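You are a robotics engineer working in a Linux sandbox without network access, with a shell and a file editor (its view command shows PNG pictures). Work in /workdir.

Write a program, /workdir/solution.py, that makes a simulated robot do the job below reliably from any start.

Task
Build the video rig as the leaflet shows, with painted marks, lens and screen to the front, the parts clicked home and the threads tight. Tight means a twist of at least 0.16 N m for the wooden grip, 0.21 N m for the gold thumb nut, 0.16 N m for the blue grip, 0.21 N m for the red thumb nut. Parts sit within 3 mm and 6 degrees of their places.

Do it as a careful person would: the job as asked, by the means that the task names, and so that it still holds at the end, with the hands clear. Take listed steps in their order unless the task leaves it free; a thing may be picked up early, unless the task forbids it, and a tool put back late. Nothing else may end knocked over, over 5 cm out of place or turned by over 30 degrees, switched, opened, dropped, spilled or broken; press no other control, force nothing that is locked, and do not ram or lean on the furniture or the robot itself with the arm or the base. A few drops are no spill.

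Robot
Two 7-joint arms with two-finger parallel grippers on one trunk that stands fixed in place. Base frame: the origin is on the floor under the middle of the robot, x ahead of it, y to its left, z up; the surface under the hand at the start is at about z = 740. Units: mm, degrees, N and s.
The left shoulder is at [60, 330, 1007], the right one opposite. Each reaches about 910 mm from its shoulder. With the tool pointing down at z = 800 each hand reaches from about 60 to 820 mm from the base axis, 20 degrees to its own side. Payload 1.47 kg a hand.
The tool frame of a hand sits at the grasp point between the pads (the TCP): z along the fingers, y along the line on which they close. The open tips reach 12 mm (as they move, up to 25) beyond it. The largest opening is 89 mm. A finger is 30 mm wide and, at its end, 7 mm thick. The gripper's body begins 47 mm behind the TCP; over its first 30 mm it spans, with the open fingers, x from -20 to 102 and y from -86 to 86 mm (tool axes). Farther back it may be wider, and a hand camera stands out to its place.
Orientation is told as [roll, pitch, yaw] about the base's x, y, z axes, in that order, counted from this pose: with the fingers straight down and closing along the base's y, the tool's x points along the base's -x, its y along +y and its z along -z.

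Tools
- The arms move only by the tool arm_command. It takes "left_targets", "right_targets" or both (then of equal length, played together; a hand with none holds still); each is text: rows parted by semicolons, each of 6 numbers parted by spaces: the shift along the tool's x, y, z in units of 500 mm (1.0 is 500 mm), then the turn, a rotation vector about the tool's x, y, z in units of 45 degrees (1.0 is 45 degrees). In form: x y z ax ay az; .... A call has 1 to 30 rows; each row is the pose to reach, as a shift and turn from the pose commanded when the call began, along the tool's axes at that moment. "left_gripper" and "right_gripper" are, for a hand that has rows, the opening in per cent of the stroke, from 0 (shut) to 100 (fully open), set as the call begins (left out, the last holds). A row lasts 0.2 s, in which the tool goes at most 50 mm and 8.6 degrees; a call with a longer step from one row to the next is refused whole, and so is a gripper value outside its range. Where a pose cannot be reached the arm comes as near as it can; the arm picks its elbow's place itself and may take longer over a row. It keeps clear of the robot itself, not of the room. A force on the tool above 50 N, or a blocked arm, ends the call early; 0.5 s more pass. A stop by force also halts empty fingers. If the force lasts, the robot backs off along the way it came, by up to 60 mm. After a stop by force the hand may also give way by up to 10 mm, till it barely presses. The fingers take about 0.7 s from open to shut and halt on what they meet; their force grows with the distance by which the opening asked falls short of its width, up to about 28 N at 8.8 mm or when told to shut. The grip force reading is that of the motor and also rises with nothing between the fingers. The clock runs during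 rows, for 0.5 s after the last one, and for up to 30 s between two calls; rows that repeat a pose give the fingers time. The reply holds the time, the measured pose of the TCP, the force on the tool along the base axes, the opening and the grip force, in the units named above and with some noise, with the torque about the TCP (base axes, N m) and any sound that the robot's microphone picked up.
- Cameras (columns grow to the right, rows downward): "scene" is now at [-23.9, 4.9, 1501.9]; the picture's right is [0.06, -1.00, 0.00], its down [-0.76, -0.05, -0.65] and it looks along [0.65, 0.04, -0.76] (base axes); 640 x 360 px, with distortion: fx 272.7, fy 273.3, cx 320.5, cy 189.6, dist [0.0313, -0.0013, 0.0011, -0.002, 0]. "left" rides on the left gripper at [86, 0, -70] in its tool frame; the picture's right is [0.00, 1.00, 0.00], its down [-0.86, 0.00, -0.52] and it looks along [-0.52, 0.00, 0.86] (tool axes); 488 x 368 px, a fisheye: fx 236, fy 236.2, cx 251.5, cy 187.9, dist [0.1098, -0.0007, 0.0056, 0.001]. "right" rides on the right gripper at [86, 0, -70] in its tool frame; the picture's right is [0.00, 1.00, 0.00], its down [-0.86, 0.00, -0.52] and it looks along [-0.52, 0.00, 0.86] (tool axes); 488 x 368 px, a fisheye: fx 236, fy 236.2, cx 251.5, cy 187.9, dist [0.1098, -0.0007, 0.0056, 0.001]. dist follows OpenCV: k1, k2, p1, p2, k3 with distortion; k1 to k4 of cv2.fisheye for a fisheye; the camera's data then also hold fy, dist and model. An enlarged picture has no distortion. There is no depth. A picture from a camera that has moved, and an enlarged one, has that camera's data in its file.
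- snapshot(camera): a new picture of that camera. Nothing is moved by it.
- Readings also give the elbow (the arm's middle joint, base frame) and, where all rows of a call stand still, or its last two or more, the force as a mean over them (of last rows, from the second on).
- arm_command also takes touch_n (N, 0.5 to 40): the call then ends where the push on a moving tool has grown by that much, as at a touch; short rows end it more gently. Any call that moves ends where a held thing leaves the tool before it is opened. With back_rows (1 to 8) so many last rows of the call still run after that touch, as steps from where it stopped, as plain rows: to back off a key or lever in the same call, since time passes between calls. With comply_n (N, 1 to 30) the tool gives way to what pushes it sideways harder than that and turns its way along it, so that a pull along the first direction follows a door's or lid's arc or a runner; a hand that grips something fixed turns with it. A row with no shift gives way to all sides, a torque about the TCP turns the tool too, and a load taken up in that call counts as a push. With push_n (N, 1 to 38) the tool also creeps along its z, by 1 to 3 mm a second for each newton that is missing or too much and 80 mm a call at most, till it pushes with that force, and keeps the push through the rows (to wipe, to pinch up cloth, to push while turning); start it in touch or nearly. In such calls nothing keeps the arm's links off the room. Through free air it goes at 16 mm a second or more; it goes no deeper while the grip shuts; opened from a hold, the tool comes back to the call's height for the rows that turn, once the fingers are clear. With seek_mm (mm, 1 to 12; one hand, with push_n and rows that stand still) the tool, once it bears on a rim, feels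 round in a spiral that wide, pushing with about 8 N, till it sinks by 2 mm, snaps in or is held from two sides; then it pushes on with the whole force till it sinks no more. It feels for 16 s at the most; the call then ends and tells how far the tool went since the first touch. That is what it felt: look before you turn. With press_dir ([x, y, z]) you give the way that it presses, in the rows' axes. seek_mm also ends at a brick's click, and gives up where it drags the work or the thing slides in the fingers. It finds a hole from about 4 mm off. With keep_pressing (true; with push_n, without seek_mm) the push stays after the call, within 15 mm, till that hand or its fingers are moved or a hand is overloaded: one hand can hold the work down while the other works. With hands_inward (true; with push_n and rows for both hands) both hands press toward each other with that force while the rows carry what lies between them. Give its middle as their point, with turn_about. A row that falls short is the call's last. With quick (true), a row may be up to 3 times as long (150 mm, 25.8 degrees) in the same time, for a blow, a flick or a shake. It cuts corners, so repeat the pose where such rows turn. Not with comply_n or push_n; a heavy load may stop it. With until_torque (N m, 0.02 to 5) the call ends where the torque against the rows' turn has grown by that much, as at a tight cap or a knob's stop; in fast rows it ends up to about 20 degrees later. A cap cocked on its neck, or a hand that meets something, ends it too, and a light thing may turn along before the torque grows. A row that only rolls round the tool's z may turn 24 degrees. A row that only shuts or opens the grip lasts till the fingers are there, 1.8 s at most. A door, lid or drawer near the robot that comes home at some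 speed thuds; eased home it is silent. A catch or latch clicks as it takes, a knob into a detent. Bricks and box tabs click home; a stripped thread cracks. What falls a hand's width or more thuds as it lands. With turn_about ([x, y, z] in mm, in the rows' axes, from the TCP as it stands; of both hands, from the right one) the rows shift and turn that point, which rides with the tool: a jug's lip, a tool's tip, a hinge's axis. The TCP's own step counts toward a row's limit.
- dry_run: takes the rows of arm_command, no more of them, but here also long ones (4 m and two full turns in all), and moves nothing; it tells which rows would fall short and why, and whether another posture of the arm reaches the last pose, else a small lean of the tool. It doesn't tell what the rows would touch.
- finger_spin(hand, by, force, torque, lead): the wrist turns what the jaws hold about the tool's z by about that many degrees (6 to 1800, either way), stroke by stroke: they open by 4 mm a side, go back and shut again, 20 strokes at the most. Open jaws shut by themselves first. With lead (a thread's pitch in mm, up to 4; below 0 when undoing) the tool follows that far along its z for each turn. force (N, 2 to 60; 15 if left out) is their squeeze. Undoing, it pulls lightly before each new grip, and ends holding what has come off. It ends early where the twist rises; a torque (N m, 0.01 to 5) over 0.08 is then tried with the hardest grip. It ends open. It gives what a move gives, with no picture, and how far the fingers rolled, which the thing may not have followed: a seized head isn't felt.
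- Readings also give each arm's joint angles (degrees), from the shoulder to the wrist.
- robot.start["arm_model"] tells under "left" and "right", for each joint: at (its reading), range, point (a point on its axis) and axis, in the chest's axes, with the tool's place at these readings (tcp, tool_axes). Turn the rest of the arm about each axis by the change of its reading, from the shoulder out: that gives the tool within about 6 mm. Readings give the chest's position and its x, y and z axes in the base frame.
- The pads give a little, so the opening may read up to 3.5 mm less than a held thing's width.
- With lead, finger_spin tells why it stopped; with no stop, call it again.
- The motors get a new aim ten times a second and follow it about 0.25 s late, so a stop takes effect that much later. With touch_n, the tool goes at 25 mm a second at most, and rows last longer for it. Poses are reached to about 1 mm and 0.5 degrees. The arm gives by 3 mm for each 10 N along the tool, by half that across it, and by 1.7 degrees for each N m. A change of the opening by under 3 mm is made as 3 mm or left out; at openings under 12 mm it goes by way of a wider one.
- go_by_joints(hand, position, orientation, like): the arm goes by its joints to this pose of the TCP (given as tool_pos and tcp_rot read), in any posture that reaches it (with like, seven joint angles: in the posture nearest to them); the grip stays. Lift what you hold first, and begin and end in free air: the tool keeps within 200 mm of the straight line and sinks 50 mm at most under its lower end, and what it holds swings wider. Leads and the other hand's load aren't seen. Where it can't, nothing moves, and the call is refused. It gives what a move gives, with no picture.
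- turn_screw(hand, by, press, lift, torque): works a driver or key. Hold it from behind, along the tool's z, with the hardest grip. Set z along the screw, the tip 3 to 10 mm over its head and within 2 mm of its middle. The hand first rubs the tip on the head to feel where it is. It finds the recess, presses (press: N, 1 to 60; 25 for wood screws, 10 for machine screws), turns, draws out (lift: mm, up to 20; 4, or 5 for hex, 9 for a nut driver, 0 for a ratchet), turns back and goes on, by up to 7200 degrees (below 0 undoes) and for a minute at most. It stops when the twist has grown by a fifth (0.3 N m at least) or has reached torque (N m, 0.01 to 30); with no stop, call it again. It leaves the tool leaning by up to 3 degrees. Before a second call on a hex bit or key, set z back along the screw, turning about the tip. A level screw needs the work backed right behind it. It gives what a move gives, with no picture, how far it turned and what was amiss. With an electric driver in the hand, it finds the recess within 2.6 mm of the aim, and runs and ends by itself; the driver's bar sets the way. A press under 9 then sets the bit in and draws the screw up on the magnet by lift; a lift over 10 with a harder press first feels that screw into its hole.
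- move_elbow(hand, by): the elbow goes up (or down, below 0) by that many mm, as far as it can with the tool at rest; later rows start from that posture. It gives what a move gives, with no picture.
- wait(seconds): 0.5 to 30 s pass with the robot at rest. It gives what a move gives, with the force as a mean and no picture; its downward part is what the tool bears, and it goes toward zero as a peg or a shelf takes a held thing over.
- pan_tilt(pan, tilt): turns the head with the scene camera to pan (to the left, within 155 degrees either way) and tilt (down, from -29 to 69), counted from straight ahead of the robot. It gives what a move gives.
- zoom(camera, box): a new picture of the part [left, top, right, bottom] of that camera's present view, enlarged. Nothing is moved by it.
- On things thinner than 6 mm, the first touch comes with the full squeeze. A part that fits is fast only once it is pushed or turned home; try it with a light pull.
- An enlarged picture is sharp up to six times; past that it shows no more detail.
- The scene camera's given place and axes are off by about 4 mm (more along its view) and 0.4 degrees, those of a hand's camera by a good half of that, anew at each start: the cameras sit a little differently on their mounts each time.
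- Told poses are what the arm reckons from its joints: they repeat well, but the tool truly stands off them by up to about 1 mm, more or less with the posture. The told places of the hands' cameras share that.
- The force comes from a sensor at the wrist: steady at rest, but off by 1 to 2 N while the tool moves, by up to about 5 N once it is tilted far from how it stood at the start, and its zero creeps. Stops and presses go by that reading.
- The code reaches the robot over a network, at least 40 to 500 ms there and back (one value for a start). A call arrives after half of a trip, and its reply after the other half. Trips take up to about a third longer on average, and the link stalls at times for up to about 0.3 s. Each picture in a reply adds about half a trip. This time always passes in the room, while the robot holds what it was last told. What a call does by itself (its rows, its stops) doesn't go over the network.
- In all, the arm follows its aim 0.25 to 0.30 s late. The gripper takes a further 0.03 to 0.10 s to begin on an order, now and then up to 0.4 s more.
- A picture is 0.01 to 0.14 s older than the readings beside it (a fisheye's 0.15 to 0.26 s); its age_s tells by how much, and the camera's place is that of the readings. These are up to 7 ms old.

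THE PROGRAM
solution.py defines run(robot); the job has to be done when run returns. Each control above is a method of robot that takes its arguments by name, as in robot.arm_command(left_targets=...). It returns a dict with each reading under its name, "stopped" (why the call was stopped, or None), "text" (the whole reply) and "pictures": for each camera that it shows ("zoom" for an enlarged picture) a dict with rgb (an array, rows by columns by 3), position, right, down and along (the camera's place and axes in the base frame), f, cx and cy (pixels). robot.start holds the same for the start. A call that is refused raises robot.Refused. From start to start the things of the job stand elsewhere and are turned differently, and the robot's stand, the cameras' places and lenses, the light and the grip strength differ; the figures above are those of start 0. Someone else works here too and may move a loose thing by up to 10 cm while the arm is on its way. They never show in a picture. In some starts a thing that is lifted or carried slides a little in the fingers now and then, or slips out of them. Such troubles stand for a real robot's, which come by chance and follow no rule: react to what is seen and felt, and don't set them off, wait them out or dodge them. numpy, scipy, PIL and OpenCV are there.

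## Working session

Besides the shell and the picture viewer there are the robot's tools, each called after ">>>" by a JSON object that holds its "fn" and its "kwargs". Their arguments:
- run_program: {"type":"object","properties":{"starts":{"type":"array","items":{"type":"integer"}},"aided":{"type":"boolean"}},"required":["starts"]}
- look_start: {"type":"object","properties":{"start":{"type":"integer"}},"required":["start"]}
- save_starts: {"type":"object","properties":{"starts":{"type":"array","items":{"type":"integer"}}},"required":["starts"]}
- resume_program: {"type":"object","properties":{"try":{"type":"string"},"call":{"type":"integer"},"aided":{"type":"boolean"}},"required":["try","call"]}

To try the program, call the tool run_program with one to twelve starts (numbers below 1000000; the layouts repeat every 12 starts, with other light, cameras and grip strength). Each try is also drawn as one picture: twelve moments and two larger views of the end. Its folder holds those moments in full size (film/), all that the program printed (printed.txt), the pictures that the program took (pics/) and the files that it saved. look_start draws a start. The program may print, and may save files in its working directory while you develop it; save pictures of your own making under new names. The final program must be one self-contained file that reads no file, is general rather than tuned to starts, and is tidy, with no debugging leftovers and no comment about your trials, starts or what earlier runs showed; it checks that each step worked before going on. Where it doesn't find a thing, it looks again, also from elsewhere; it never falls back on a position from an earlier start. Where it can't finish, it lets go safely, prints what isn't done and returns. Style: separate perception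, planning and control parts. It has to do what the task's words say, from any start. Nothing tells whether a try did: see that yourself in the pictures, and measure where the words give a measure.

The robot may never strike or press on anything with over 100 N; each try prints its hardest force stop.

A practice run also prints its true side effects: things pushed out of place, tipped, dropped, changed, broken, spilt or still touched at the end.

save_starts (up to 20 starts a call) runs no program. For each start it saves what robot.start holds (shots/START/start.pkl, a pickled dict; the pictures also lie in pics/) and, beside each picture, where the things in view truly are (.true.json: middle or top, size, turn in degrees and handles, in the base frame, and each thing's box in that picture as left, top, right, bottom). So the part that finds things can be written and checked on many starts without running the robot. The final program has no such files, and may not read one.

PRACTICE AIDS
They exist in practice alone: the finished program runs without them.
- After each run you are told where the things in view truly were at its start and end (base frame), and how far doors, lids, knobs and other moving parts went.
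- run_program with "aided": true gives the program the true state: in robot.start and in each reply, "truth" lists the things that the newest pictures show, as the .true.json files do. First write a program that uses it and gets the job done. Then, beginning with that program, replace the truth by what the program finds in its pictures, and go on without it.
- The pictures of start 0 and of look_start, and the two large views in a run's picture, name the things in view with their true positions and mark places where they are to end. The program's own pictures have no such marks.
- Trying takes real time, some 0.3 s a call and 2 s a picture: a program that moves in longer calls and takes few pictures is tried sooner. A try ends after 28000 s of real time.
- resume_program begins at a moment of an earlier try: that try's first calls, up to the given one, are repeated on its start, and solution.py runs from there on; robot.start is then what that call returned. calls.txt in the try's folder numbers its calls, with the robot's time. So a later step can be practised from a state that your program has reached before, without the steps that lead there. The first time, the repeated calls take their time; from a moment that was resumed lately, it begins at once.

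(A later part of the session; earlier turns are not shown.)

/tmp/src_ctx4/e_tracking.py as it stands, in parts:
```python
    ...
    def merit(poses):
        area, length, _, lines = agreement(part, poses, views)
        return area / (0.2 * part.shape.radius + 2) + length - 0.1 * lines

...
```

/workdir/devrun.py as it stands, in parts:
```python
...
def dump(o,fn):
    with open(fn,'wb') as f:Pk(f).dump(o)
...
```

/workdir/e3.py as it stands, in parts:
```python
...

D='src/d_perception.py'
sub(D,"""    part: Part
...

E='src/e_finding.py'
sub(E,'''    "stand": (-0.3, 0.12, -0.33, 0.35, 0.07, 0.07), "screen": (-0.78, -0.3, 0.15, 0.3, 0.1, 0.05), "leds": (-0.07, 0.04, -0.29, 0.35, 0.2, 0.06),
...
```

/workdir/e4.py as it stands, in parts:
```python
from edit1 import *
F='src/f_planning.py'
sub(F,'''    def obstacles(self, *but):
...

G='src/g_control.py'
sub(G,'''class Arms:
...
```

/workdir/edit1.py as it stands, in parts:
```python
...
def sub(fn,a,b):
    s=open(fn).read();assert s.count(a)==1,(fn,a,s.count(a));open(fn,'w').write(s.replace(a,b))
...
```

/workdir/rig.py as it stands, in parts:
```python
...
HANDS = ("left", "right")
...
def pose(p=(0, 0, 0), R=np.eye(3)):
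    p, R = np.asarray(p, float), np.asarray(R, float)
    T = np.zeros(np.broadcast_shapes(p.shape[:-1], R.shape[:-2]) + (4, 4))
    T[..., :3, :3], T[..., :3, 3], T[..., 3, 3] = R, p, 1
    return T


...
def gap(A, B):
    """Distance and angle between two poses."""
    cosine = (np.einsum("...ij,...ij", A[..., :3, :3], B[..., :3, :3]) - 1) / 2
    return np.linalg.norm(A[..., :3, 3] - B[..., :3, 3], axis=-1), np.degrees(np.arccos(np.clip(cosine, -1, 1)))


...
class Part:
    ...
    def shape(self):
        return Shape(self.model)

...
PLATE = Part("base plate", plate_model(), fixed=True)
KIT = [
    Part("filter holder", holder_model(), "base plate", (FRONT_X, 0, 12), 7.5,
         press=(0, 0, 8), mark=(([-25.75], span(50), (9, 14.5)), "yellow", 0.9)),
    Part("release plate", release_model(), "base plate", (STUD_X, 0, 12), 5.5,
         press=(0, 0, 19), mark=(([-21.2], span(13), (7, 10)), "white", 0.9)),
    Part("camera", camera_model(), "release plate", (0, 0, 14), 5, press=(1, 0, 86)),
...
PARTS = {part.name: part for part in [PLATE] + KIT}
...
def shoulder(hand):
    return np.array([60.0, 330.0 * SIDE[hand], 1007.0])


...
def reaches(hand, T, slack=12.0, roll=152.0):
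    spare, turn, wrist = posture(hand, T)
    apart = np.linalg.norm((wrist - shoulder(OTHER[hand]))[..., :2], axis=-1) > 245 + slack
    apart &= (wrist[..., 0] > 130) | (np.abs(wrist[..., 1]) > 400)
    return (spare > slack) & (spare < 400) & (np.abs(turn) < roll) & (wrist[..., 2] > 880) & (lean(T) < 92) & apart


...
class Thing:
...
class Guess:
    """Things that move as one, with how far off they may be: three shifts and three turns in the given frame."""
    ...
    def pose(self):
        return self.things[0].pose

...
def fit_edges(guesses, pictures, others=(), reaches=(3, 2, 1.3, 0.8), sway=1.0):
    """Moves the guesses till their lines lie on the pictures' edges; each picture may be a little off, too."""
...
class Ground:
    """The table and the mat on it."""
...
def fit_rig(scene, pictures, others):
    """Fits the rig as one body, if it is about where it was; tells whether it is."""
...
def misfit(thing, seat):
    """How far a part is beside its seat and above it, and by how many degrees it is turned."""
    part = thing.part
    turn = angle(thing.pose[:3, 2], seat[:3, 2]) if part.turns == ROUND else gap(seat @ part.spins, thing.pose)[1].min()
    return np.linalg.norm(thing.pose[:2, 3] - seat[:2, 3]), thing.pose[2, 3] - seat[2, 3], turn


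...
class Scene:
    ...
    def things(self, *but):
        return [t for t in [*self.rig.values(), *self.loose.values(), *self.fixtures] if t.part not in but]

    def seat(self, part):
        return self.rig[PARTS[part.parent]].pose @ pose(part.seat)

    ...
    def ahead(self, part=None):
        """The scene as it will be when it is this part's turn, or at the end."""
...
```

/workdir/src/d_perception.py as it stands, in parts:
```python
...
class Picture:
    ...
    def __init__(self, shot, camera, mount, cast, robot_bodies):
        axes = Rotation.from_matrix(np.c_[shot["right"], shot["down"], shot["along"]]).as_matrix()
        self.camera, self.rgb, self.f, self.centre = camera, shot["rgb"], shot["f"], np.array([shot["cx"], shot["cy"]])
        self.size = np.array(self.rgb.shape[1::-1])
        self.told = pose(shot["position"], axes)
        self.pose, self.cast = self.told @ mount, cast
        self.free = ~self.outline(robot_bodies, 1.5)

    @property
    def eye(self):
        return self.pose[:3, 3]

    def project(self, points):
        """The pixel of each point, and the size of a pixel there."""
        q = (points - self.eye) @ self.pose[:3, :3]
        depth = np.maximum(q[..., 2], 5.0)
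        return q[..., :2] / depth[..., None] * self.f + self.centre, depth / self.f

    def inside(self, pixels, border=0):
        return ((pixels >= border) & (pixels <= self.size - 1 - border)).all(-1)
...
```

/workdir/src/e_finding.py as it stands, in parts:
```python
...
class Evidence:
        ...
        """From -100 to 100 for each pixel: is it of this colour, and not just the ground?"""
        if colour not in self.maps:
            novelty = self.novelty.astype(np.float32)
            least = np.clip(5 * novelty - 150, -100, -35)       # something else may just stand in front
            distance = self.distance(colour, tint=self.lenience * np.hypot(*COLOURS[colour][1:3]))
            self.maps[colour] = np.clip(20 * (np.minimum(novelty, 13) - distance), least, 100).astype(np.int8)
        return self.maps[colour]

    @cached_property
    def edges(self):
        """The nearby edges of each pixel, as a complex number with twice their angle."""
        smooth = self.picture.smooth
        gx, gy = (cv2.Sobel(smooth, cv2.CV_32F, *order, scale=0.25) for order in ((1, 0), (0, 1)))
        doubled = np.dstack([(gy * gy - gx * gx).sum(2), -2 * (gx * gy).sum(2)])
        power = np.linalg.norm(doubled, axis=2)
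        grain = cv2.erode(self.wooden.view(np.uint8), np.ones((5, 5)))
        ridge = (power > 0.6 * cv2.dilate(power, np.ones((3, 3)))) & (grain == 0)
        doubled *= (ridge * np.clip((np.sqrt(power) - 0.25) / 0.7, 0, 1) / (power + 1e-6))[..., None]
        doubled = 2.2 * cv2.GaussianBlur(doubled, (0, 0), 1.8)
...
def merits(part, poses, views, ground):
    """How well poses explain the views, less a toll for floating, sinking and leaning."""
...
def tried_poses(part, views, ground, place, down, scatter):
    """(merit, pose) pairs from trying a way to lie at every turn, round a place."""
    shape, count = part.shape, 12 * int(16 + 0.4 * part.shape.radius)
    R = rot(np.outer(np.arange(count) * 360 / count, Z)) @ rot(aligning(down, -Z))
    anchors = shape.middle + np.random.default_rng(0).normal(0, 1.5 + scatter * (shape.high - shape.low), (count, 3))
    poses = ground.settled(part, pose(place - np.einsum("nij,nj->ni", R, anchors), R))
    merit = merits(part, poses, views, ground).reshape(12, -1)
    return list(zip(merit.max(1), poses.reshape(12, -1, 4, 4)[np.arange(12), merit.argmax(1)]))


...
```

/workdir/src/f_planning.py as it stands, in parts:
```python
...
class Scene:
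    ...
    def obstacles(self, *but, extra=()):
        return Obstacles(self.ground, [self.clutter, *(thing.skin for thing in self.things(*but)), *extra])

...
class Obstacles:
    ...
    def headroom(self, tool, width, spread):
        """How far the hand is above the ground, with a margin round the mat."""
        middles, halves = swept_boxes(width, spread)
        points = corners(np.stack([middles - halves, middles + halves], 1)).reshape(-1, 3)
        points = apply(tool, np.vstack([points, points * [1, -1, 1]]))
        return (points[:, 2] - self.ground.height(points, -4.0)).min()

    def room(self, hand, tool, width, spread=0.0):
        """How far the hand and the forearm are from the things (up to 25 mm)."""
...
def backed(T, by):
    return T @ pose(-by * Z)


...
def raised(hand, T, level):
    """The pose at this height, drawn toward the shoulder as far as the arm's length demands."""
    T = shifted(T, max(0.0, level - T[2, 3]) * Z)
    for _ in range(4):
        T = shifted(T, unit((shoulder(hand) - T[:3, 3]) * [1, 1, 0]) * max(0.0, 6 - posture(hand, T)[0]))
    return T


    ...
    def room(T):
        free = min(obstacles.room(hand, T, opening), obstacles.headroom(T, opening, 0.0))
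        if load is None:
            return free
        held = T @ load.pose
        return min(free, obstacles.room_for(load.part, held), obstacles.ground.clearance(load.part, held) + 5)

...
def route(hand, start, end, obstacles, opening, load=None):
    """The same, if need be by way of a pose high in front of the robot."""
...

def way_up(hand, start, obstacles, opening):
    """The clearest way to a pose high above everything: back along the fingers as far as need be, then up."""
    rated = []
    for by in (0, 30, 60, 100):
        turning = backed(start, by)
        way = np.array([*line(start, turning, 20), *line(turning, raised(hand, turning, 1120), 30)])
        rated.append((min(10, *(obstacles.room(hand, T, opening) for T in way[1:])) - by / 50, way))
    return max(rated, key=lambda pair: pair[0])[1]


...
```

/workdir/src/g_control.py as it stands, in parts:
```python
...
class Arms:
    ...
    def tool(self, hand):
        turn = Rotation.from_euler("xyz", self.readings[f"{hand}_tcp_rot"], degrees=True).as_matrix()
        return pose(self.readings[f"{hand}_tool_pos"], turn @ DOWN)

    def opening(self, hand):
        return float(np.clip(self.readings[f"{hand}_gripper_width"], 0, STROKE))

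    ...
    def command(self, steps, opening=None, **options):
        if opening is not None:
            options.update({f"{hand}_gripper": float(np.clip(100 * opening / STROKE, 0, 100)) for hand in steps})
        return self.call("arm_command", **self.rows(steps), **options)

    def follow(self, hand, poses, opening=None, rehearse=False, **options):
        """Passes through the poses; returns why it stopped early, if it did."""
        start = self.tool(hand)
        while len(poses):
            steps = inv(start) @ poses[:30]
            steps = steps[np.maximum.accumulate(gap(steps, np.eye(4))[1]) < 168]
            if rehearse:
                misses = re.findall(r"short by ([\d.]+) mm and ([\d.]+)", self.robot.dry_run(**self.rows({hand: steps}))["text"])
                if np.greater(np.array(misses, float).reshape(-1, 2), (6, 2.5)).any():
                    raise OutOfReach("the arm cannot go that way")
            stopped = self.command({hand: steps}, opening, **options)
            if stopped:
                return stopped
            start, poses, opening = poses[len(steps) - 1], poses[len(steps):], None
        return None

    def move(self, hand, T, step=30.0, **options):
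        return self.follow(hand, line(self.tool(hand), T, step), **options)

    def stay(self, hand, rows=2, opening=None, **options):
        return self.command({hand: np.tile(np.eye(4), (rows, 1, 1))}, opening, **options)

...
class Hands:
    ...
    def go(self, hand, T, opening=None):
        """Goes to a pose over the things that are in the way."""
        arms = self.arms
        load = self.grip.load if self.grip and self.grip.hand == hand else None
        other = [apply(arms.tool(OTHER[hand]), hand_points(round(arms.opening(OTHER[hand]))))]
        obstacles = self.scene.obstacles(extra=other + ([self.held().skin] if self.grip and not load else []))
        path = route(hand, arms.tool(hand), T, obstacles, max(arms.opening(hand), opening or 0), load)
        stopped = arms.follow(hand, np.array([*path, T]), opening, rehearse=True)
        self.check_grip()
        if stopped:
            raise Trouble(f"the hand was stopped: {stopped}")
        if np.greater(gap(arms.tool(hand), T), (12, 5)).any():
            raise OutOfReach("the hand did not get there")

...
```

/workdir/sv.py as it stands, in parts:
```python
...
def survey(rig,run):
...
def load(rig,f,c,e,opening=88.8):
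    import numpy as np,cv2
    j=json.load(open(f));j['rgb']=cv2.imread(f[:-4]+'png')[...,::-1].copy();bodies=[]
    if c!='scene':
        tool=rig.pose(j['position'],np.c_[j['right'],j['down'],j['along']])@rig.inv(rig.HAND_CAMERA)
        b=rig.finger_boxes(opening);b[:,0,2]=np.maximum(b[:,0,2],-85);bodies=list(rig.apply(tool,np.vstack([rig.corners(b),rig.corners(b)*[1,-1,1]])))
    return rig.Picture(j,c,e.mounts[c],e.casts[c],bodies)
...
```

```bash
cd /workdir && cat > e9.py <<'EOF'
from edit1 import *
sub('src/d_perception.py','''    @cached_property
    def smooth(self):
''','''    @property
    @lru_cache(10)
    def smooth(self):
''')
sub('src/e_finding.py','''    merit = merits(part, poses, views, ground)
    return [(merit[i], poses[i]) for i in np.argsort(-merit)[:200]]
''','''    merit = np.concatenate([merits(part, poses[i:i + 1000], views, ground) for i in range(0, len(poses), 1000)])
    return [(merit[i], poses[i]) for i in np.argsort(-merit)[:200]]
''')
sub('src/f_planning.py','''def way_up(hand, start, obstacles, opening):
''','''def finger_room(hand, start, obstacles, opening, wanted):
    """The nearest pose, back along the fingers, in which they touch nothing as they go from this opening to the wanted one."""
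    sweep = min(opening, wanted), abs(opening - wanted)
    least = min(obstacles.room(hand, start, opening), 4.0) - 1.5
    backwards = (raised(hand, backed(start, by), 0) for by in range(10, 90, 10))
    way = [start, *itertools.takewhile(lambda T: reaches(hand, T, 0, 180) and obstacles.room(hand, T, opening) > least, backwards)]
    return max(way, key=lambda T: round(min(obstacles.room(hand, T, *sweep), obstacles.headroom(T, *sweep), 10) / 2))


def way_up(hand, start, obstacles, opening):
''')
sub('src/g_control.py','''        """Goes to a pose over the things that are in the way."""
''','''        """Goes to a pose over the things that are in the way; the fingers take up their opening first."""
''')
sub('src/g_control.py','''        path = route(hand, arms.tool(hand), T, obstacles, max(arms.opening(hand), opening or 0), load)
        stopped = arms.follow(hand, np.array([*path, T]), opening, rehearse=True)
''','''        if opening is not None and abs(opening - arms.opening(hand)) > 1:
            clear = finger_room(hand, arms.tool(hand), obstacles, arms.opening(hand), opening)
            if gap(clear, arms.tool(hand))[0] > 1:
                arms.move(hand, clear, 20)
            arms.stay(hand, 1, opening)
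        path = route(hand, arms.tool(hand), T, obstacles, arms.opening(hand), load)
        stopped = arms.follow(hand, np.array([*path, T]), rehearse=True)
''')
EOF
python3 e9.py && python3 build.py && grep -n "\.follow(" src/*.py | cut -c1-170; (python3 sv.py rig 038_start5068 > /tmp/sv.txt 2>&1 &) ; sed -n 21,141p src/e_tracking.py
```

```text
3480 lines
src/g_control.py:94:        return self.follow(hand, line(self.tool(hand), T, step), **options)
src/g_control.py:217:            arms.follow(hand, way_up(hand, arms.tool(hand), self.scene.obstacles(), arms.opening(hand)))
src/g_control.py:240:        stopped = arms.follow(hand, np.array([*path, T]), rehearse=True)
src/h_job.py:44:                self.arms.follow(hand, np.array([*line(above, tool), tool]))
src/h_job.py:474:            self.arms.follow(grip.hand, np.array([*line(self.arms.tool(grip.hand), tool, 10), tool]))
def facing(thing, views, others):
    """Of the poses that differ only by the place of its mark, the one that the views bear out; and how sure that is."""
    poses = thing.pose @ thing.part.twins
    shown = np.array([mark_shown(Thing(thing.part, T), views, others) for T in poses])
    best = shown.argmax() if shown.max() > shown[0] + 0.2 else 0
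    lead = shown[best] - np.delete(shown, best).max(initial=-1)
    return poses[best], MARK_SEEN if shown[best] > 0.5 else MARK_INFERRED if lead > 0.45 else MARK_UNKNOWN


def colour_areas(thing, views, others):
    """How much of the thing's faces in view has its colours, and how much is in view."""
    shape, areas = thing.part.shape, np.zeros(2)
    for view in views:
        picture = view.picture
        points, piece, area = shape.surface(frame_along(apply(inv(thing.pose), picture.eye) - shape.middle), shape.radius / 16, True)
        points = apply(thing.pose, points)
        seen = picture.shows(points)
        seen[seen] = unhidden(points[seen], picture.eye, others)
        pixels, colours = np.round(picture.project(points[seen])[0]).astype(int), np.array(shape.colours, object)[piece[seen]]
        for colour in set(colours) - {None}:
            own = pixels[colours == colour]
            areas += area * np.array([np.sum(view.distance(colour, (own[:, 1], own[:, 0]), 0.055) < 16), len(own)])
    return areas


def colours_shown(thing, views, others):
    alike, area = colour_areas(thing, views, others)
    return alike / (area + 10)


def rated_fit(thing, spread, tool, views, others):
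    """Fits a held thing to the views; returns how much that explains, how well, and the guess."""
    guess = Guess([thing], spread, tool @ pose(12 * Z))
    fit_edges([guess], [view.picture for view in views], others, (4, 3, 2, 1.3, 0.8))
    alike, area = colour_areas(guess.things[0], views, others)
    merit = (2.5 * alike - 1.5 * area) / (0.2 * thing.part.shape.radius + 2) + 2 * guess.seen * (guess.support - 0.4)
    return merit, guess.support + alike / (area + 10), guess


def fit_in_hand(thing, tool, views, others):
    """A guess of a held thing, fitted to the views; it may have slid or swung between the pads."""
    part, firm, loose = thing.part, [1.2, 0.4, 1.2, 0.8, 2.5, 0.8], [4, 0.4, 4, 0.8, 6, 0.8]
    random = np.random.default_rng(0)
    steps = random.normal(0, 1, (2400, 6)) * [4, 0, 4, 0, 11, 0] * random.uniform(0.3, 1.4, (2400, 1))
    steps[::2, :3] -= np.outer(random.uniform(0, 28, 1200), unit(tool[2, :3] * [1, 0, 1]))
    poses = Guess([thing], loose, tool @ pose(12 * Z)).motion(steps) @ thing.pose
    area, length, _, lines = agreement(part, poses, views)
    likely = [T for _, T in distinct(part, zip(area / (0.2 * part.shape.radius + 2) + length - 0.1 * lines, poses), 4, 6)]
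    rated = []
    for favour, spread, T in [(1.12, firm, thing.pose), (1.05, loose, thing.pose)] + [(1.0, loose, T) for T in likely]:
        merit, quality, guess = rated_fit(Thing(part, T), spread, tool, views, others)
        rated.append((favour * merit, quality, guess))
    best, kept = (max(some, key=lambda rating: rating[0]) for some in (rated, rated[:2]))
    return (kept if kept[1] > best[1] - 0.05 else best)[2]


def better_lookalike(thing, tool, views, others):
    """A guess of a held thing turned another way, if the views clearly speak for that."""
    own, *turned_ones = (rated_fit(Thing(thing.part, thing.pose @ T), [4, 1.5, 4, 0.8, 6, 0.8], tool, views, others)
                         for T in [np.eye(4)] + thing.part.lookalikes)
    merit, quality, guess = max(turned_ones, key=lambda rating: rating[0], default=own)
    return guess if merit > 1.1 * abs(own[0]) and quality > max(own[1], 1.45) else None


def fit_rig(scene, pictures, others):
    """Fits the rig as one body, if it is about where it was; tells whether it is."""
    plate, guesses = scene.rig[PLATE].pose, []
    for offset in itertools.product((0, -6, 6), (0, -6, 6), [0]):
        things = [Thing(thing.part, shifted(thing.pose, offset)) for thing in scene.rig.values()]
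        guesses.append(Guess(things, [4, 4, 0.3, 0.1, 0.1, 1.5], plate))
        fit_edges(guesses[-1:], pictures, others, (4, 3, 2, 1.3, 0.8))
        if guesses[-1].support > 0.62:
            break
    best = max(guesses, key=lambda guess: guess.support - 0.02 * min(np.linalg.norm(guess.moved[:2]), 6))
    found = best.support > 0.3 + 0.03 * min(np.linalg.norm(best.moved[:2]), 6)
    if found:
        scene.move_rig(best.pose)
    return found


def fit_pair(held, parent, pictures, others):
    """Fits a guess of a part together with the thing that takes it, so that their relation is exact; returns its seat."""
    seat = parent.pose @ pose(held.things[0].part.seat)
    holder = Guess([parent], [0.8, 0.8, 0.5, 0.3, 0.3, 0.7], seat)
    fit_edges([held, holder], pictures, others, (1.6, 1.2, 0.8, 0.8))
    return holder.pose @ pose(held.things[0].part.seat)


def fit_at_seat(thing, seat, views, others, least=1.1):
    """A guess of a part that was left in this pose at its seat, and may have sunk in; None if it is not seen there."""
    part, rated = thing.part, []
    seats = seat @ part.spins
    seat = seats[gap(seats, thing.pose)[1].argmin()]
    top = np.clip(thing.pose[2, 3] - seat[2, 3], 0, part.entry)
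    starts = [shifted(seat, height * Z) for height in np.arange(0, top + 5, 4)] + [thing.pose]
    for favour, spread, T in [(0.05, [0.8, 0.8, 0.6, 1, 1, 1], seat)] + [(0, [1.5, 1.5, 3, 2, 2, 2], T) for T in starts]:
        guess = Guess([Thing(part, T)], spread)
        fit_edges([guess], [view.picture for view in views], others, (3, 2, 1.3, 0.8))
        shown = colours_shown(guess.things[0], views, others)
        if min(guess.support, shown) > 0.45:
            rated.append((guess.support + shown + favour, guess))
    rating, guess = max(rated, key=lambda pair: pair[0], default=(0, None))
    return guess if rating > least else None


def misfit(thing, seat):
    """How far a part is beside its seat and above it, and by how many degrees it is turned."""
    part = thing.part
    turn = angle(thing.pose[:3, 2], seat[:3, 2]) if part.turns == ROUND else gap(seat @ part.spins, thing.pose)[1].min()
    return np.linalg.norm(thing.pose[:2, 3] - seat[:2, 3]), thing.pose[2, 3] - seat[2, 3], turn


def in_mouth(thing, seat):
    """Whether a part sits in its seat, so that a push or a turn would drive it home."""
    return np.less(misfit(thing, seat), (3.5, (thing.part.entry + thing.part.travel) / (1 + bool(thing.part.travel)) + 1, 7)).all()


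def whole_rig(scene):
    """What has been built so far as one part, in the base plate's frame."""
    back = inv(scene.rig[PLATE].pose)
    return Part("rig", [(apply(back @ thing.pose, points), colour)
```

```bash
cd /workdir && cat > e9.py <<'EOF'
from edit1 import *
sub('src/g_control.py','def follow(self, hand, poses, opening=None, rehearse=False, **options):','def follow(self, hand, poses, rehearse=False, **options):')
sub('src/g_control.py','self.command({hand: steps}, opening, **options)','self.command({hand: steps}, **options)')
sub('src/g_control.py','start, poses, opening = poses[len(steps) - 1], poses[len(steps):], None','start, poses = poses[len(steps) - 1], poses[len(steps):]')
EOF
python3 e9.py; grep -n "opening=" src/*.py | cut -c1-150; grep -n "follow" devrun.py; python3 build.py
cat > au0.py <<'EOF'
import sys,sv,pickle,glob,json,numpy as np,rig
rig.find_all=lambda *a:[];rig.find_clutter=lambda *a:np.zeros((0,3));rig.LEAFLET_=rig.find_upright
fu=rig.find_upright;rig.find_upright=lambda p,*a:None if p is rig.LEAFLET else fu(p,*a)
for run in sys.argv[1:]:
    sc,e=sv.survey(rig,run);pickle.dump((e.mounts,e.casts,sc.ground.__dict__,sc.site,sc.rig[rig.PLATE].pose),open('/tmp/cal_%s.pkl'%run,'wb'))
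EOF
python3 au0.py 038_start5068 038_start3066 038_start4067 038_start6069 038_start7070 038_start9072 038_start12075 & python3 au0.py 037_start5{6,7,8,9} 037_start6{0,1,3}; wait; cat /tmp/sv.txt; sed -n 105,198p src/d_perception.py; sed -n 224,261p src/b_parts.py; grep -n "def plan_press" -B22 -A14 src/f_planning.py
```

```text
src/g_control.py:72:    def command(self, steps, opening=None, **options):
src/g_control.py:96:    def stay(self, hand, rows=2, opening=None, **options):
src/g_control.py:228:    def go(self, hand, T, opening=None):
src/g_control.py:247:    def reach(self, hand, T, opening=None):
src/g_control.py:255:    def travel(self, hand, T, opening=None):
114:_follow=Arms.follow
115:def follow(s,hand,poses,opening=None,rehearse=False,**o):
121:            if k:_follow(s,hand,poses[:k],None,True)
123:            _follow(s,hand,poses[k:],g.grasp.width+5);return s.stay(hand,1,g.grasp.width-10)
124:    return _follow(s,hand,poses,opening,rehearse,**o)
125:Arms.follow=follow
3480 lines
import rss 91 hwm 91
  1.5 find_ground rss 154 hwm 156 -> rss 159 hwm 185
 12.2 calibrate rss 261 hwm 261 -> rss 262 hwm 262
 13.2 find_ground rss 274 hwm 274 -> rss 275 hwm 303
144.2 find_all rss 292 hwm 303 -> rss 309 hwm 373
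        middle = points.mean(0)
        ray, spread = unit(eye - middle), np.linalg.norm(points - middle, axis=1).max()
        for thing in things:
            offset, room = thing.middle - middle, spread + thing.part.shape.radius
            if offset @ ray > -room and np.linalg.norm(np.cross(offset, ray)) < room:
                seen[seen] = ~thing.hides(points[seen], eye)
    return seen


class Guess:
    """Things that move as one, with how far off they may be: three shifts and three turns in the given frame."""

    def __init__(self, things, spread, frame=None):
        self.things = [Thing(thing.part, thing.pose) for thing in things]
        self.spread = np.array(spread, float)
        self.frame = pose(things[0].middle) if frame is None else frame
        self.moved = np.zeros(6)
        self.doubt = self.spread        # what is left of the spread after a fit
        self.support = 0.0              # the share of its lines that the pictures show
        self.seen = 0.0                 # the length of its lines that were in view

    @property
    def pose(self):
        return self.things[0].pose

    def motion(self, steps):
        return self.frame @ pose(steps[..., :3], rot(steps[..., 3:])) @ inv(self.frame)

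    def move(self, step):
        self.moved = self.moved + step
        for thing in self.things:
            thing.pose = self.motion(step) @ thing.pose


def levers(frame, points, normals):
    """How far shifts and turns of a frame move points along normals."""
    return np.c_[normals @ frame[:3, :3], np.radians(np.cross(points - frame[:3, 3], normals)) @ frame[:3, :3]]


def model_lines(thing, picture, others):
    """The points, directions and lengths of the lines that a thing should show in a picture."""
    shape = thing.part.shape
    pixel, grain = picture.project(thing.middle)
    if not picture.inside(pixel, -1.3 * shape.radius / grain):
        return np.zeros((0, 3)), np.zeros((0, 3)), np.zeros(0)
    index, lengths = shape.visible_edges(apply(inv(thing.pose), picture.eye), 900 if shape.radius > 100 else 400)
    points, along = apply(thing.pose, shape.edge_points[index]), shape.edge_along[index] @ thing.pose[:3, :3].T
    keep = picture.shows(points)
    keep[keep] = unhidden(points[keep], picture.eye, others)
    lengths = lengths * np.linalg.norm(np.cross(unit(points - picture.eye), along), axis=1)
    return points[keep], along[keep], lengths[keep]


def fit_edges(guesses, pictures, others=(), reaches=(3, 2, 1.3, 0.8), sway=1.0):
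    """Moves the guesses till their lines lie on the pictures' edges; each picture may be a little off, too."""
    sways = [0.6 if p.camera == "scene" else 0.15 + np.linalg.norm(p.eye - guesses[0].frame[:3, 3]) / 600 for p in pictures]
    spread = np.concatenate([g.spread for g in guesses] + [sway * np.repeat(sways, 2)])
    total = np.concatenate([g.moved for g in guesses] + [np.zeros(2 * len(pictures))])
    things = [thing for guess in guesses for thing in guess.things]
    lines = {}
    for turn, reach in enumerate(reaches):
        found = []
        for (g, guess), (p, picture) in itertools.product(enumerate(guesses), enumerate(pictures)):
            for thing in guess.things:
                if turn % 2 == 0:
                    points, along, length = model_lines(thing, picture, [t for t in things if t is not thing] + list(others))
                    lines[thing, p] = apply(inv(thing.pose), points), along @ thing.pose[:3, :3], length
                points, along, length = lines[thing, p]
                if not len(points):
                    continue
                points, along = apply(thing.pose, points), along @ thing.pose[:3, :3].T
                normals = unit(np.cross(points - picture.eye, along))
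                flat = normals @ picture.pose[:3, :2]
                pixels, grain = picture.project(points)
                own_sway = 6 * len(guesses) + 2 * p + np.arange(2)
                offsets, strength = picture.nearest_edges(pixels + total[own_sway] / grain[:, None], unit(flat),
                                                          max(2, int(np.ceil(reach / grain.mean()))))
                row = np.zeros((len(points), len(spread)))
                row[:, 6 * g:6 * g + 6], row[:, own_sway] = levers(guess.frame, points, normals), flat
                found.append((row, offsets * grain * np.linalg.norm(flat, axis=1), grain, length, strength, np.full(len(row), g)))
        if not found:
            return
        rows, misses, grains, lengths, strengths, owners = map(np.concatenate, zip(*found))
        weights, step = strengths * lengths / 10 / (0.22 + 0.25 * grains) ** 2, np.zeros(len(spread))
        for _ in range(6):
            robust = weights / (1 + ((misses - rows @ step) / np.maximum(0.35 * reach, 0.4 * grains)) ** 2)
            normal = (rows.T * robust) @ rows + np.diag(spread ** -2.0)
            step = np.linalg.solve(normal, rows.T @ (robust * misses) - total / spread ** 2)
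        total += step
        doubt = np.sqrt(np.diag(np.linalg.inv(normal)))
        close = np.abs(misses - rows @ step) < 0.4 + 0.5 * grains
        for g, guess in enumerate(guesses):
            guess.move(step[6 * g:6 * g + 6])
            guess.doubt, guess.seen = doubt[6 * g:6 * g + 6], lengths[owners == g].sum()
PLATE = Part("base plate", plate_model(), fixed=True)
KIT = [
    Part("filter holder", holder_model(), "base plate", (FRONT_X, 0, 12), 7.5,
         press=(0, 0, 8), mark=(([-25.75], span(50), (9, 14.5)), "yellow", 0.9)),
    Part("release plate", release_model(), "base plate", (STUD_X, 0, 12), 5.5,
         press=(0, 0, 19), mark=(([-21.2], span(13), (7, 10)), "white", 0.9)),
    Part("camera", camera_model(), "release plate", (0, 0, 14), 5, press=(1, 0, 86)),
    Part("orange battery", card_model(ORANGE, "orange"), "camera", (4, 37, 35.7), 29.3,
         turns=2, press=(0, 0, 44), mark=label(ORANGE)),
    Part("bubble level", level_model(), "camera", (1, 0, 80), 6, turns=4, press=(0, 0, 22)),
    Part("memory card", card_model(CARD, "blue"), "camera", (4, -38, 44.7), 20.3,
         turns=2, press=(0, 0, 32), mark=label(CARD)),
    Part("purple filter", filter_model("purple"), "filter holder", (17, 0, 8), 70, "slide", turns=2, press=(0, 0, 92)),
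    Part("yellow filter", filter_model("yellow"), "filter holder", (-0.8, 0, 8), 70, "slide", turns=2, press=(0, 0, 92)),
    Part("lens hood", hood_model(), "filter holder", (-18.2, 0, 8), 70, "slide",
         press=(0, 0, 86), tender=[(0, -38.0)], give=1.3),
    Part("wooden grip", grip_model("brown"), "base plate", (STUD_X, STUD_Y, 12.5), 12.5, "thread", ROUND, tight=0.16, travel=6),
    Part("blue grip", grip_model("blue"), "base plate", (STUD_X, -STUD_Y, 12.5), 12.5, "thread", ROUND, tight=0.16, travel=6),
    Part("top bar", bar_model(), "base plate", (STUD_X, 0, 137.7), 20.5, "slide",
         press=(0, 0, 23), mark=(((-13, -7.5), (25, 72), [9.7]), "red", 0.9)),
    Part("gold thumb nut", nut_model("gold"), "top bar", (0, STUD_Y, 10), 11.3, "thread", ROUND, tight=0.21, travel=8),
    Part("red thumb nut", nut_model("red"), "top bar", (0, -STUD_Y, 10), 11.3, "thread", ROUND, tight=0.21, travel=8),
    Part("mic mount", mount_model(), "top bar", (0, SHOE_Y, 10), 13,
         press=(0, 0, 22), mark=(([-29.3], span(12), (21.5, 25)), "white", 0.9)),
    Part("LED light", light_model(), "top bar", (2.7, 0, 9.5), 13.5, press=(0, 0, 68)),
    Part("monitor", monitor_model(), "top bar", (0, -SHOE_Y, 10), 13,
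         press=(0, 0, 75), mark=(([-8.1], span(60), (20.3, 29)), None, 0.25)),
    Part("diffuser", tabbed_model((3.9, 65.4, 45), (23.5, 61.5), "white"), "LED light", (-19.5, 0, 21.2), 46, "slide",
         turns=2, press=(0, 0, 62)),
    Part("teal battery", card_model(TEAL, "teal"), "LED light", (4, 0, 33.6), 34,
         turns=2, press=(0, 0, 48), mark=label(TEAL)),
    Part("microphone", mic_model(), "mic mount", (0, 0, 21.8), 6.6, press=(0, 0, 26),
         tender=[(0, -63.1), (1, 14.9), (2, 31.8)]),
]
PARTS = {part.name: part for part in [PLATE] + KIT}
BAR = PARTS["top bar"]
LEAFLET = Part("leaflet", [(np.array([(x, y, z) for y in span(425) for x, z in ((0, 0), (160, 0), (160, 260))], float), "white")],
               fixed=True)
749-        poses.sort(key=lambda T: gap(T, held.pose)[0] / 4 + gap(T, held.pose)[1] + 2 * lean(T @ inv(grip.load.pose)))
750-        for T in poses:
751-            if np.isfinite(rest_cost(grip, T, obstacles)):
752-                return T
753-    raise Trouble("there is no place to put it down")
754-
755-
756-def pressing_poses(thing, point, frame, hands, tilts):
757-    """Hands, and poses in which their shut fingertips touch a point on top of a thing; the best come first."""
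758-    options, own = [], Obstacles(None, [thing.skin])
759-    for hand, yaw, tilt, aside in itertools.product(hands, range(0, 360, 15), tilts, (0, 5, -5, 10, -10)):
760-        R = frame @ rot(yaw * Z) @ DOWN @ rot(tilt * X)
761-        tool = pose(point - R @ [aside, 6.5 * np.sign(-R[2, 1]) * bool(tilt), fingertip(0)], R)
762-        slack, roll, _ = posture(hand, shifted(tool, 12 * Z))
763-        if reaches(hand, shifted(tool, 12 * Z), 8):
764-            cost = (2 * np.sin(np.radians(yaw)) ** 2 + (tilt / 15) ** 2 + (aside / 8) ** 2 + 6 / slack + 0.4 * (roll / 150) ** 4
765-                    + 0.8 * hands.index(hand))
766-            options.append((cost, hand, tool))
767-    return ((hand, tool) for _, hand, tool in sorted(options, key=lambda option: option[0])
768-            if own.room(hand, shifted(tool, 3 * Z), 0.0) > 1.5)
769-
770-
771:def plan_press(thing, obstacles, hands):
772-    """The hand and the tool's pose in which shut fingertips touch a part's top where it is pressed home."""
773-    point = apply(thing.pose, thing.part.press)
774-    obstacles = obstacles.near(point, 300)
775-    for hand, tool in pressing_poses(thing, point, thing.pose[:3, :3], hands, (0, 10, -10, 20, -20)):
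776-        if obstacles.room(hand, tool, 0.0) > 1.5:
777-            return hand, tool
778-    raise Trouble("there is no room to press it home")
779-
780-
781-def ways_out(thing, scene, obstacles):
782-    """Shifts along the ground by which a part could slide into the open; the best come first."""
783-    skin, rated = thinned(thing.skin, 200), []
784-    heights = obstacles.points[:, 2]
785-    tree = cKDTree(obstacles.points[(heights > skin[:, 2].min() + 3) & (heights < skin[:, 2].max() + 40)])
```

```bash
cd /workdir && cat /tmp/sv.txt | tail -3; cat > au1.py <<'EOF'
import sys,sv,pickle,glob,json,time,numpy as np
from rig import *
import rig
def state(run):
    mounts,casts,g,site,home=pickle.load(open('/tmp/cal_%s.pkl'%run,'rb'))
    class E:pass
    e=E();e.mounts,e.casts=mounts,casts
    sc=Scene(Ground(**g),{PLATE:Thing(PLATE,home)},{},[],np.zeros((0,3)),site).ahead()
    fs=sorted(glob.glob('/workdir/runs/%s/pics/*_zoom.json'%run),key=lambda f:int(f.split('/')[-1].split('_')[0]))[-12:-9]
    t=sc.rig[PLATE].pose[:3,3]+[20,0,110];hand=min(HANDS,key=lambda h:np.linalg.norm(t-shoulder(h)))
    return sc,[sv.load(rig,f,'scene' if json.load(open(f))['position'][2]>1400 else hand,e) for f in fs]
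def carried(part,sc):
    return [sc.rig[part]]+[t for o in KIT if PARTS[o.parent] is part and o in sc.rig for t in carried(o,sc)]
if __name__=='__main__':
  for run in sys.argv[1:]:
    sc,pics=state(run);t0=time.time();ok=fit_rig(sc,pics,[]);out=[]
    for part in KIT:
        group=carried(part,sc)
        if len(group)==1 and part.shape.radius<40 or part.joint=='thread':continue
        g=Guess(group,[2,2,3,4,4,3],sc.rig[part].pose);rest=[t for t in sc.things() if t not in group]
        fit_edges([g],pics,rest,(6,5,4,3,2,1.3,0.8))
        g0=Guess(group,[.5,.5,.5,.7,.7,.7],sc.rig[part].pose);fit_edges([g0],pics,rest,(2,1.3,0.8))
        m=misfit(g.things[0],sc.seat(part));out.append('%s %.1f %.1f %.1f %.2f/%.2f'%(part.name.split()[-1][:4],*m,g.support,g0.support))
    print(run[4:],ok,'%.0fs'%(time.time()-t0),' | '.join(out),flush=True)
EOF
python3 au1.py 038_start5068 038_start3066 038_start4067 038_start6069 038_start7070 038_start9072 038_start12075 > /tmp/a1 & python3 au1.py 037_start5{6,7,8,9} 037_start6{0,1,3} > /tmp/a2; wait; cat /tmp/a1 /tmp/a2
```

```text
144.2 find_all rss 292 hwm 303 -> rss 309 hwm 373
149.4 find_clutter rss 309 hwm 373 -> rss 296 hwm 373
end rss 296 hwm 373
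start5068 True 19s hold 1.6 3.3 2.4 0.41/0.33 | plat 1.1 0.9 1.5 0.64/0.54 | came 0.9 0.8 1.4 0.64/0.55 | filt 1.1 2.2 2.0 0.45/0.45 | filt 2.3 2.0 2.9 0.48/0.40 | hood 3.5 1.5 2.1 0.47/0.46 | bar 1.5 -0.7 0.2 0.68/0.55 | moun 2.4 -0.7 2.2 0.68/0.55 | ligh 1.2 -1.2 0.2 0.69/0.62 | moni 1.5 -0.4 0.3 0.80/0.64 | diff 0.8 -1.0 0.9 0.90/0.72 | micr 2.5 -0.8 3.5 0.71/0.53
start3066 True 5s hold 2.0 1.6 0.6 0.67/0.65 | plat 2.3 2.7 1.0 0.68/0.64 | came 2.2 2.7 1.0 0.68/0.65 | filt 1.7 1.0 0.5 0.73/0.74 | filt 3.9 -1.9 4.9 0.75/0.61 | hood 0.8 1.2 2.7 0.68/0.55 | bar 0.9 -0.3 0.1 0.73/0.72 | moun 1.1 0.8 1.1 0.75/0.70 | ligh 1.7 0.7 0.3 0.76/0.77 | moni 0.6 0.2 2.0 0.65/0.63 | diff 1.7 1.4 0.4 0.84/0.84 | micr 0.3 -1.3 1.2 0.66/0.65
start4067 True 12s hold 0.8 1.4 1.1 0.71/0.70 | plat 2.1 1.7 1.0 0.62/0.63 | came 2.0 1.6 1.1 0.62/0.63 | filt 0.4 0.3 0.6 0.74/0.74 | filt 0.1 1.0 1.0 0.83/0.83 | hood 1.4 0.0 2.2 0.76/0.78 | bar 0.2 -0.8 0.1 0.72/0.71 | moun 0.7 0.4 2.5 0.71/0.71 | ligh 0.5 0.1 0.1 0.73/0.73 | moni 0.1 0.9 1.6 0.70/0.75 | diff 0.5 1.3 0.5 0.90/0.90 | micr 0.7 0.3 2.1 0.69/0.71
start6069 True 5s hold 1.8 2.7 0.7 0.71/0.70 | plat 0.5 1.5 2.1 0.60/0.63 | came 0.7 1.5 2.1 0.61/0.63 | filt 0.7 0.7 0.5 0.89/0.89 | filt 1.0 0.8 0.9 0.83/0.84 | hood 1.4 0.9 1.4 0.73/0.60 | bar 1.0 0.1 0.4 0.70/0.71 | moun 1.2 0.7 1.3 0.76/0.76 | ligh 1.4 0.4 0.9 0.72/0.72 | moni 2.9 0.9 0.8 0.73/0.65 | diff 1.5 1.4 1.0 0.91/0.90 | micr 1.9 0.7 2.2 0.71/0.72
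start7070 True 11s hold 1.7 2.7 1.0 0.73/0.73 | plat 2.7 1.8 1.3 0.68/0.63 | came 2.5 1.8 1.4 0.69/0.66 | filt 3.1 -0.3 4.6 0.55/0.59 | filt 0.8 1.9 0.8 0.93/0.93 | hood 1.8 1.2 0.6 0.74/0.74 | bar 0.9 -0.3 0.2 0.74/0.75 | moun 1.5 1.8 1.4 0.81/0.77 | ligh 1.4 0.7 0.3 0.77/0.77 | moni 2.8 1.0 0.4 0.71/0.68 | diff 0.3 0.9 1.1 0.83/0.86 | micr 1.6 1.8 1.4 0.76/0.72
start9072 True 12s hold 1.0 3.1 1.3 0.72/0.68 | plat 2.3 4.2 0.8 0.64/0.62 | came 2.3 4.1 0.8 0.64/0.63 | filt 1.8 0.8 1.8 0.82/0.79 | filt 0.4 1.6 1.4 0.92/0.92 | hood 1.0 0.4 1.7 0.72/0.68 | bar 0.5 0.1 0.2 0.66/0.66 | moun 0.6 1.1 2.4 0.71/0.68 | ligh 0.3 0.2 0.7 0.68/0.68 | moni 2.1 0.9 0.2 0.84/0.84 | diff 0.9 1.9 0.8 0.95/0.94 | micr 0.6 1.0 4.2 0.71/0.64
start12075 True 5s hold 1.0 2.4 1.1 0.74/0.73 | plat 0.3 2.0 1.1 0.64/0.64 | came 0.2 1.9 1.2 0.65/0.65 | filt 1.1 0.7 0.5 0.88/0.87 | filt 1.4 0.8 0.6 0.82/0.84 | hood 0.3 0.3 1.5 0.74/0.71 | bar 1.3 -0.1 0.1 0.73/0.73 | moun 1.3 0.7 1.3 0.76/0.76 | ligh 1.0 0.3 0.4 0.75/0.75 | moni 2.4 1.2 0.3 0.74/0.67 | diff 1.3 1.5 0.7 0.92/0.92 | micr 1.9 0.7 2.3 0.72/0.72
start56 True 17s hold 0.8 0.5 0.7 0.57/0.57 | plat 2.8 4.3 0.8 0.60/0.54 | came 2.9 4.3 0.8 0.61/0.54 | filt 2.4 -2.9 2.7 0.57/0.56 | filt 1.1 -0.5 1.2 0.72/0.72 | hood 1.0 -0.5 1.8 0.60/0.61 | bar 1.4 0.4 0.8 0.57/0.56 | moun 2.2 0.5 2.8 0.56/0.48 | ligh 1.8 1.2 0.3 0.59/0.54 | moni 3.1 2.9 2.0 0.75/0.70 | diff 2.4 2.2 3.1 0.80/0.49 | micr 2.1 0.5 3.6 0.60/0.51
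start57 True 5s hold 1.0 2.5 0.7 0.69/0.68 | plat 1.9 1.5 2.8 0.57/0.58 | came 1.5 1.5 2.8 0.58/0.58 | filt 0.5 0.8 0.3 0.89/0.88 | filt 0.9 1.1 0.7 0.80/0.81 | hood 0.8 0.9 1.2 0.71/0.69 | bar 0.8 0.2 0.1 0.72/0.72 | moun 0.8 0.8 1.4 0.77/0.77 | ligh 0.9 0.7 0.3 0.72/0.72 | moni 2.0 0.7 0.7 0.78/0.80 | diff 1.2 1.4 0.4 0.90/0.92 | micr 0.8 0.7 1.8 0.75/0.74
start58 True 5s hold 0.8 2.5 0.6 0.69/0.69 | plat 2.1 1.8 1.0 0.65/0.64 | came 1.9 1.9 1.0 0.63/0.64 | filt 1.5 2.1 1.9 0.77/0.73 | filt 1.2 2.4 1.4 0.86/0.84 | hood 0.7 0.8 0.8 0.77/0.77 | bar 0.4 -0.3 0.1 0.73/0.73 | moun 0.6 1.7 1.4 0.76/0.76 | ligh 0.8 1.2 0.2 0.74/0.74 | moni 1.4 0.9 0.7 0.75/0.73 | diff 0.9 2.4 0.5 0.92/0.93 | micr 1.1 1.9 1.5 0.76/0.76
start59 True 4s hold 1.3 1.0 0.9 0.76/0.76 | plat 2.1 2.1 1.0 0.61/0.61 | came 1.7 2.0 0.9 0.61/0.61 | filt 0.9 -0.0 0.4 0.81/0.81 | filt 1.6 0.2 1.0 0.91/0.90 | hood 0.9 -0.0 1.4 0.75/0.73 | bar 0.9 -0.8 0.3 0.69/0.70 | moun 0.9 -0.6 1.2 0.75/0.74 | ligh 1.1 -0.6 0.3 0.74/0.74 | moni 0.7 0.2 0.9 0.72/0.74 | diff 0.8 0.6 0.7 0.91/0.91 | micr 1.2 -0.6 1.4 0.72/0.72
start60 True 5s hold 1.0 1.0 0.9 0.65/0.65 | plat 1.3 2.7 1.0 0.65/0.64 | came 1.3 2.7 1.0 0.66/0.64 | filt 1.5 0.8 0.7 0.79/0.79 | filt 0.7 1.4 0.5 0.88/0.87 | hood 0.2 0.1 1.6 0.72/0.72 | bar 1.1 0.4 0.4 0.73/0.72 | moun 1.2 0.9 1.8 0.72/0.69 | ligh 1.0 0.8 0.4 0.73/0.73 | moni 2.2 0.5 1.3 0.70/0.82 | diff 1.1 1.8 0.4 0.95/0.97 | micr 1.6 0.8 3.4 0.75/0.69
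start61 True 5s hold 0.9 1.3 1.5 0.62/0.63 | plat 1.2 1.9 1.5 0.56/0.55 | came 0.8 1.8 1.4 0.56/0.55 | filt 0.9 1.4 0.9 0.78/0.77 | filt 0.3 2.0 0.8 0.82/0.79 | hood 0.8 1.0 2.3 0.71/0.69 | bar 0.3 -0.4 0.1 0.65/0.63 | moun 1.0 0.8 1.6 0.69/0.68 | ligh 0.5 -0.4 0.2 0.65/0.65 | moni 1.1 -0.5 0.1 0.76/0.66 | diff 0.8 2.0 0.4 0.88/0.88 | micr 0.9 0.6 3.1 0.71/0.68
start63 True 5s hold 0.2 0.5 0.4 0.68/0.68 | plat 1.4 3.7 1.8 0.61/0.59 | came 1.4 3.7 1.8 0.61/0.59 | filt 2.0 0.4 1.4 0.86/0.84 | filt 1.4 1.3 0.8 0.88/0.85 | hood 1.2 1.0 2.4 0.69/0.70 | bar 0.9 0.2 0.4 0.70/0.70 | moun 1.0 0.8 1.9 0.73/0.71 | ligh 0.8 0.6 0.3 0.75/0.75 | moni 1.7 0.5 1.0 0.72/0.74 | diff 0.7 1.8 0.4 0.91/0.91 | micr 1.7 0.8 4.1 0.75/0.69
```

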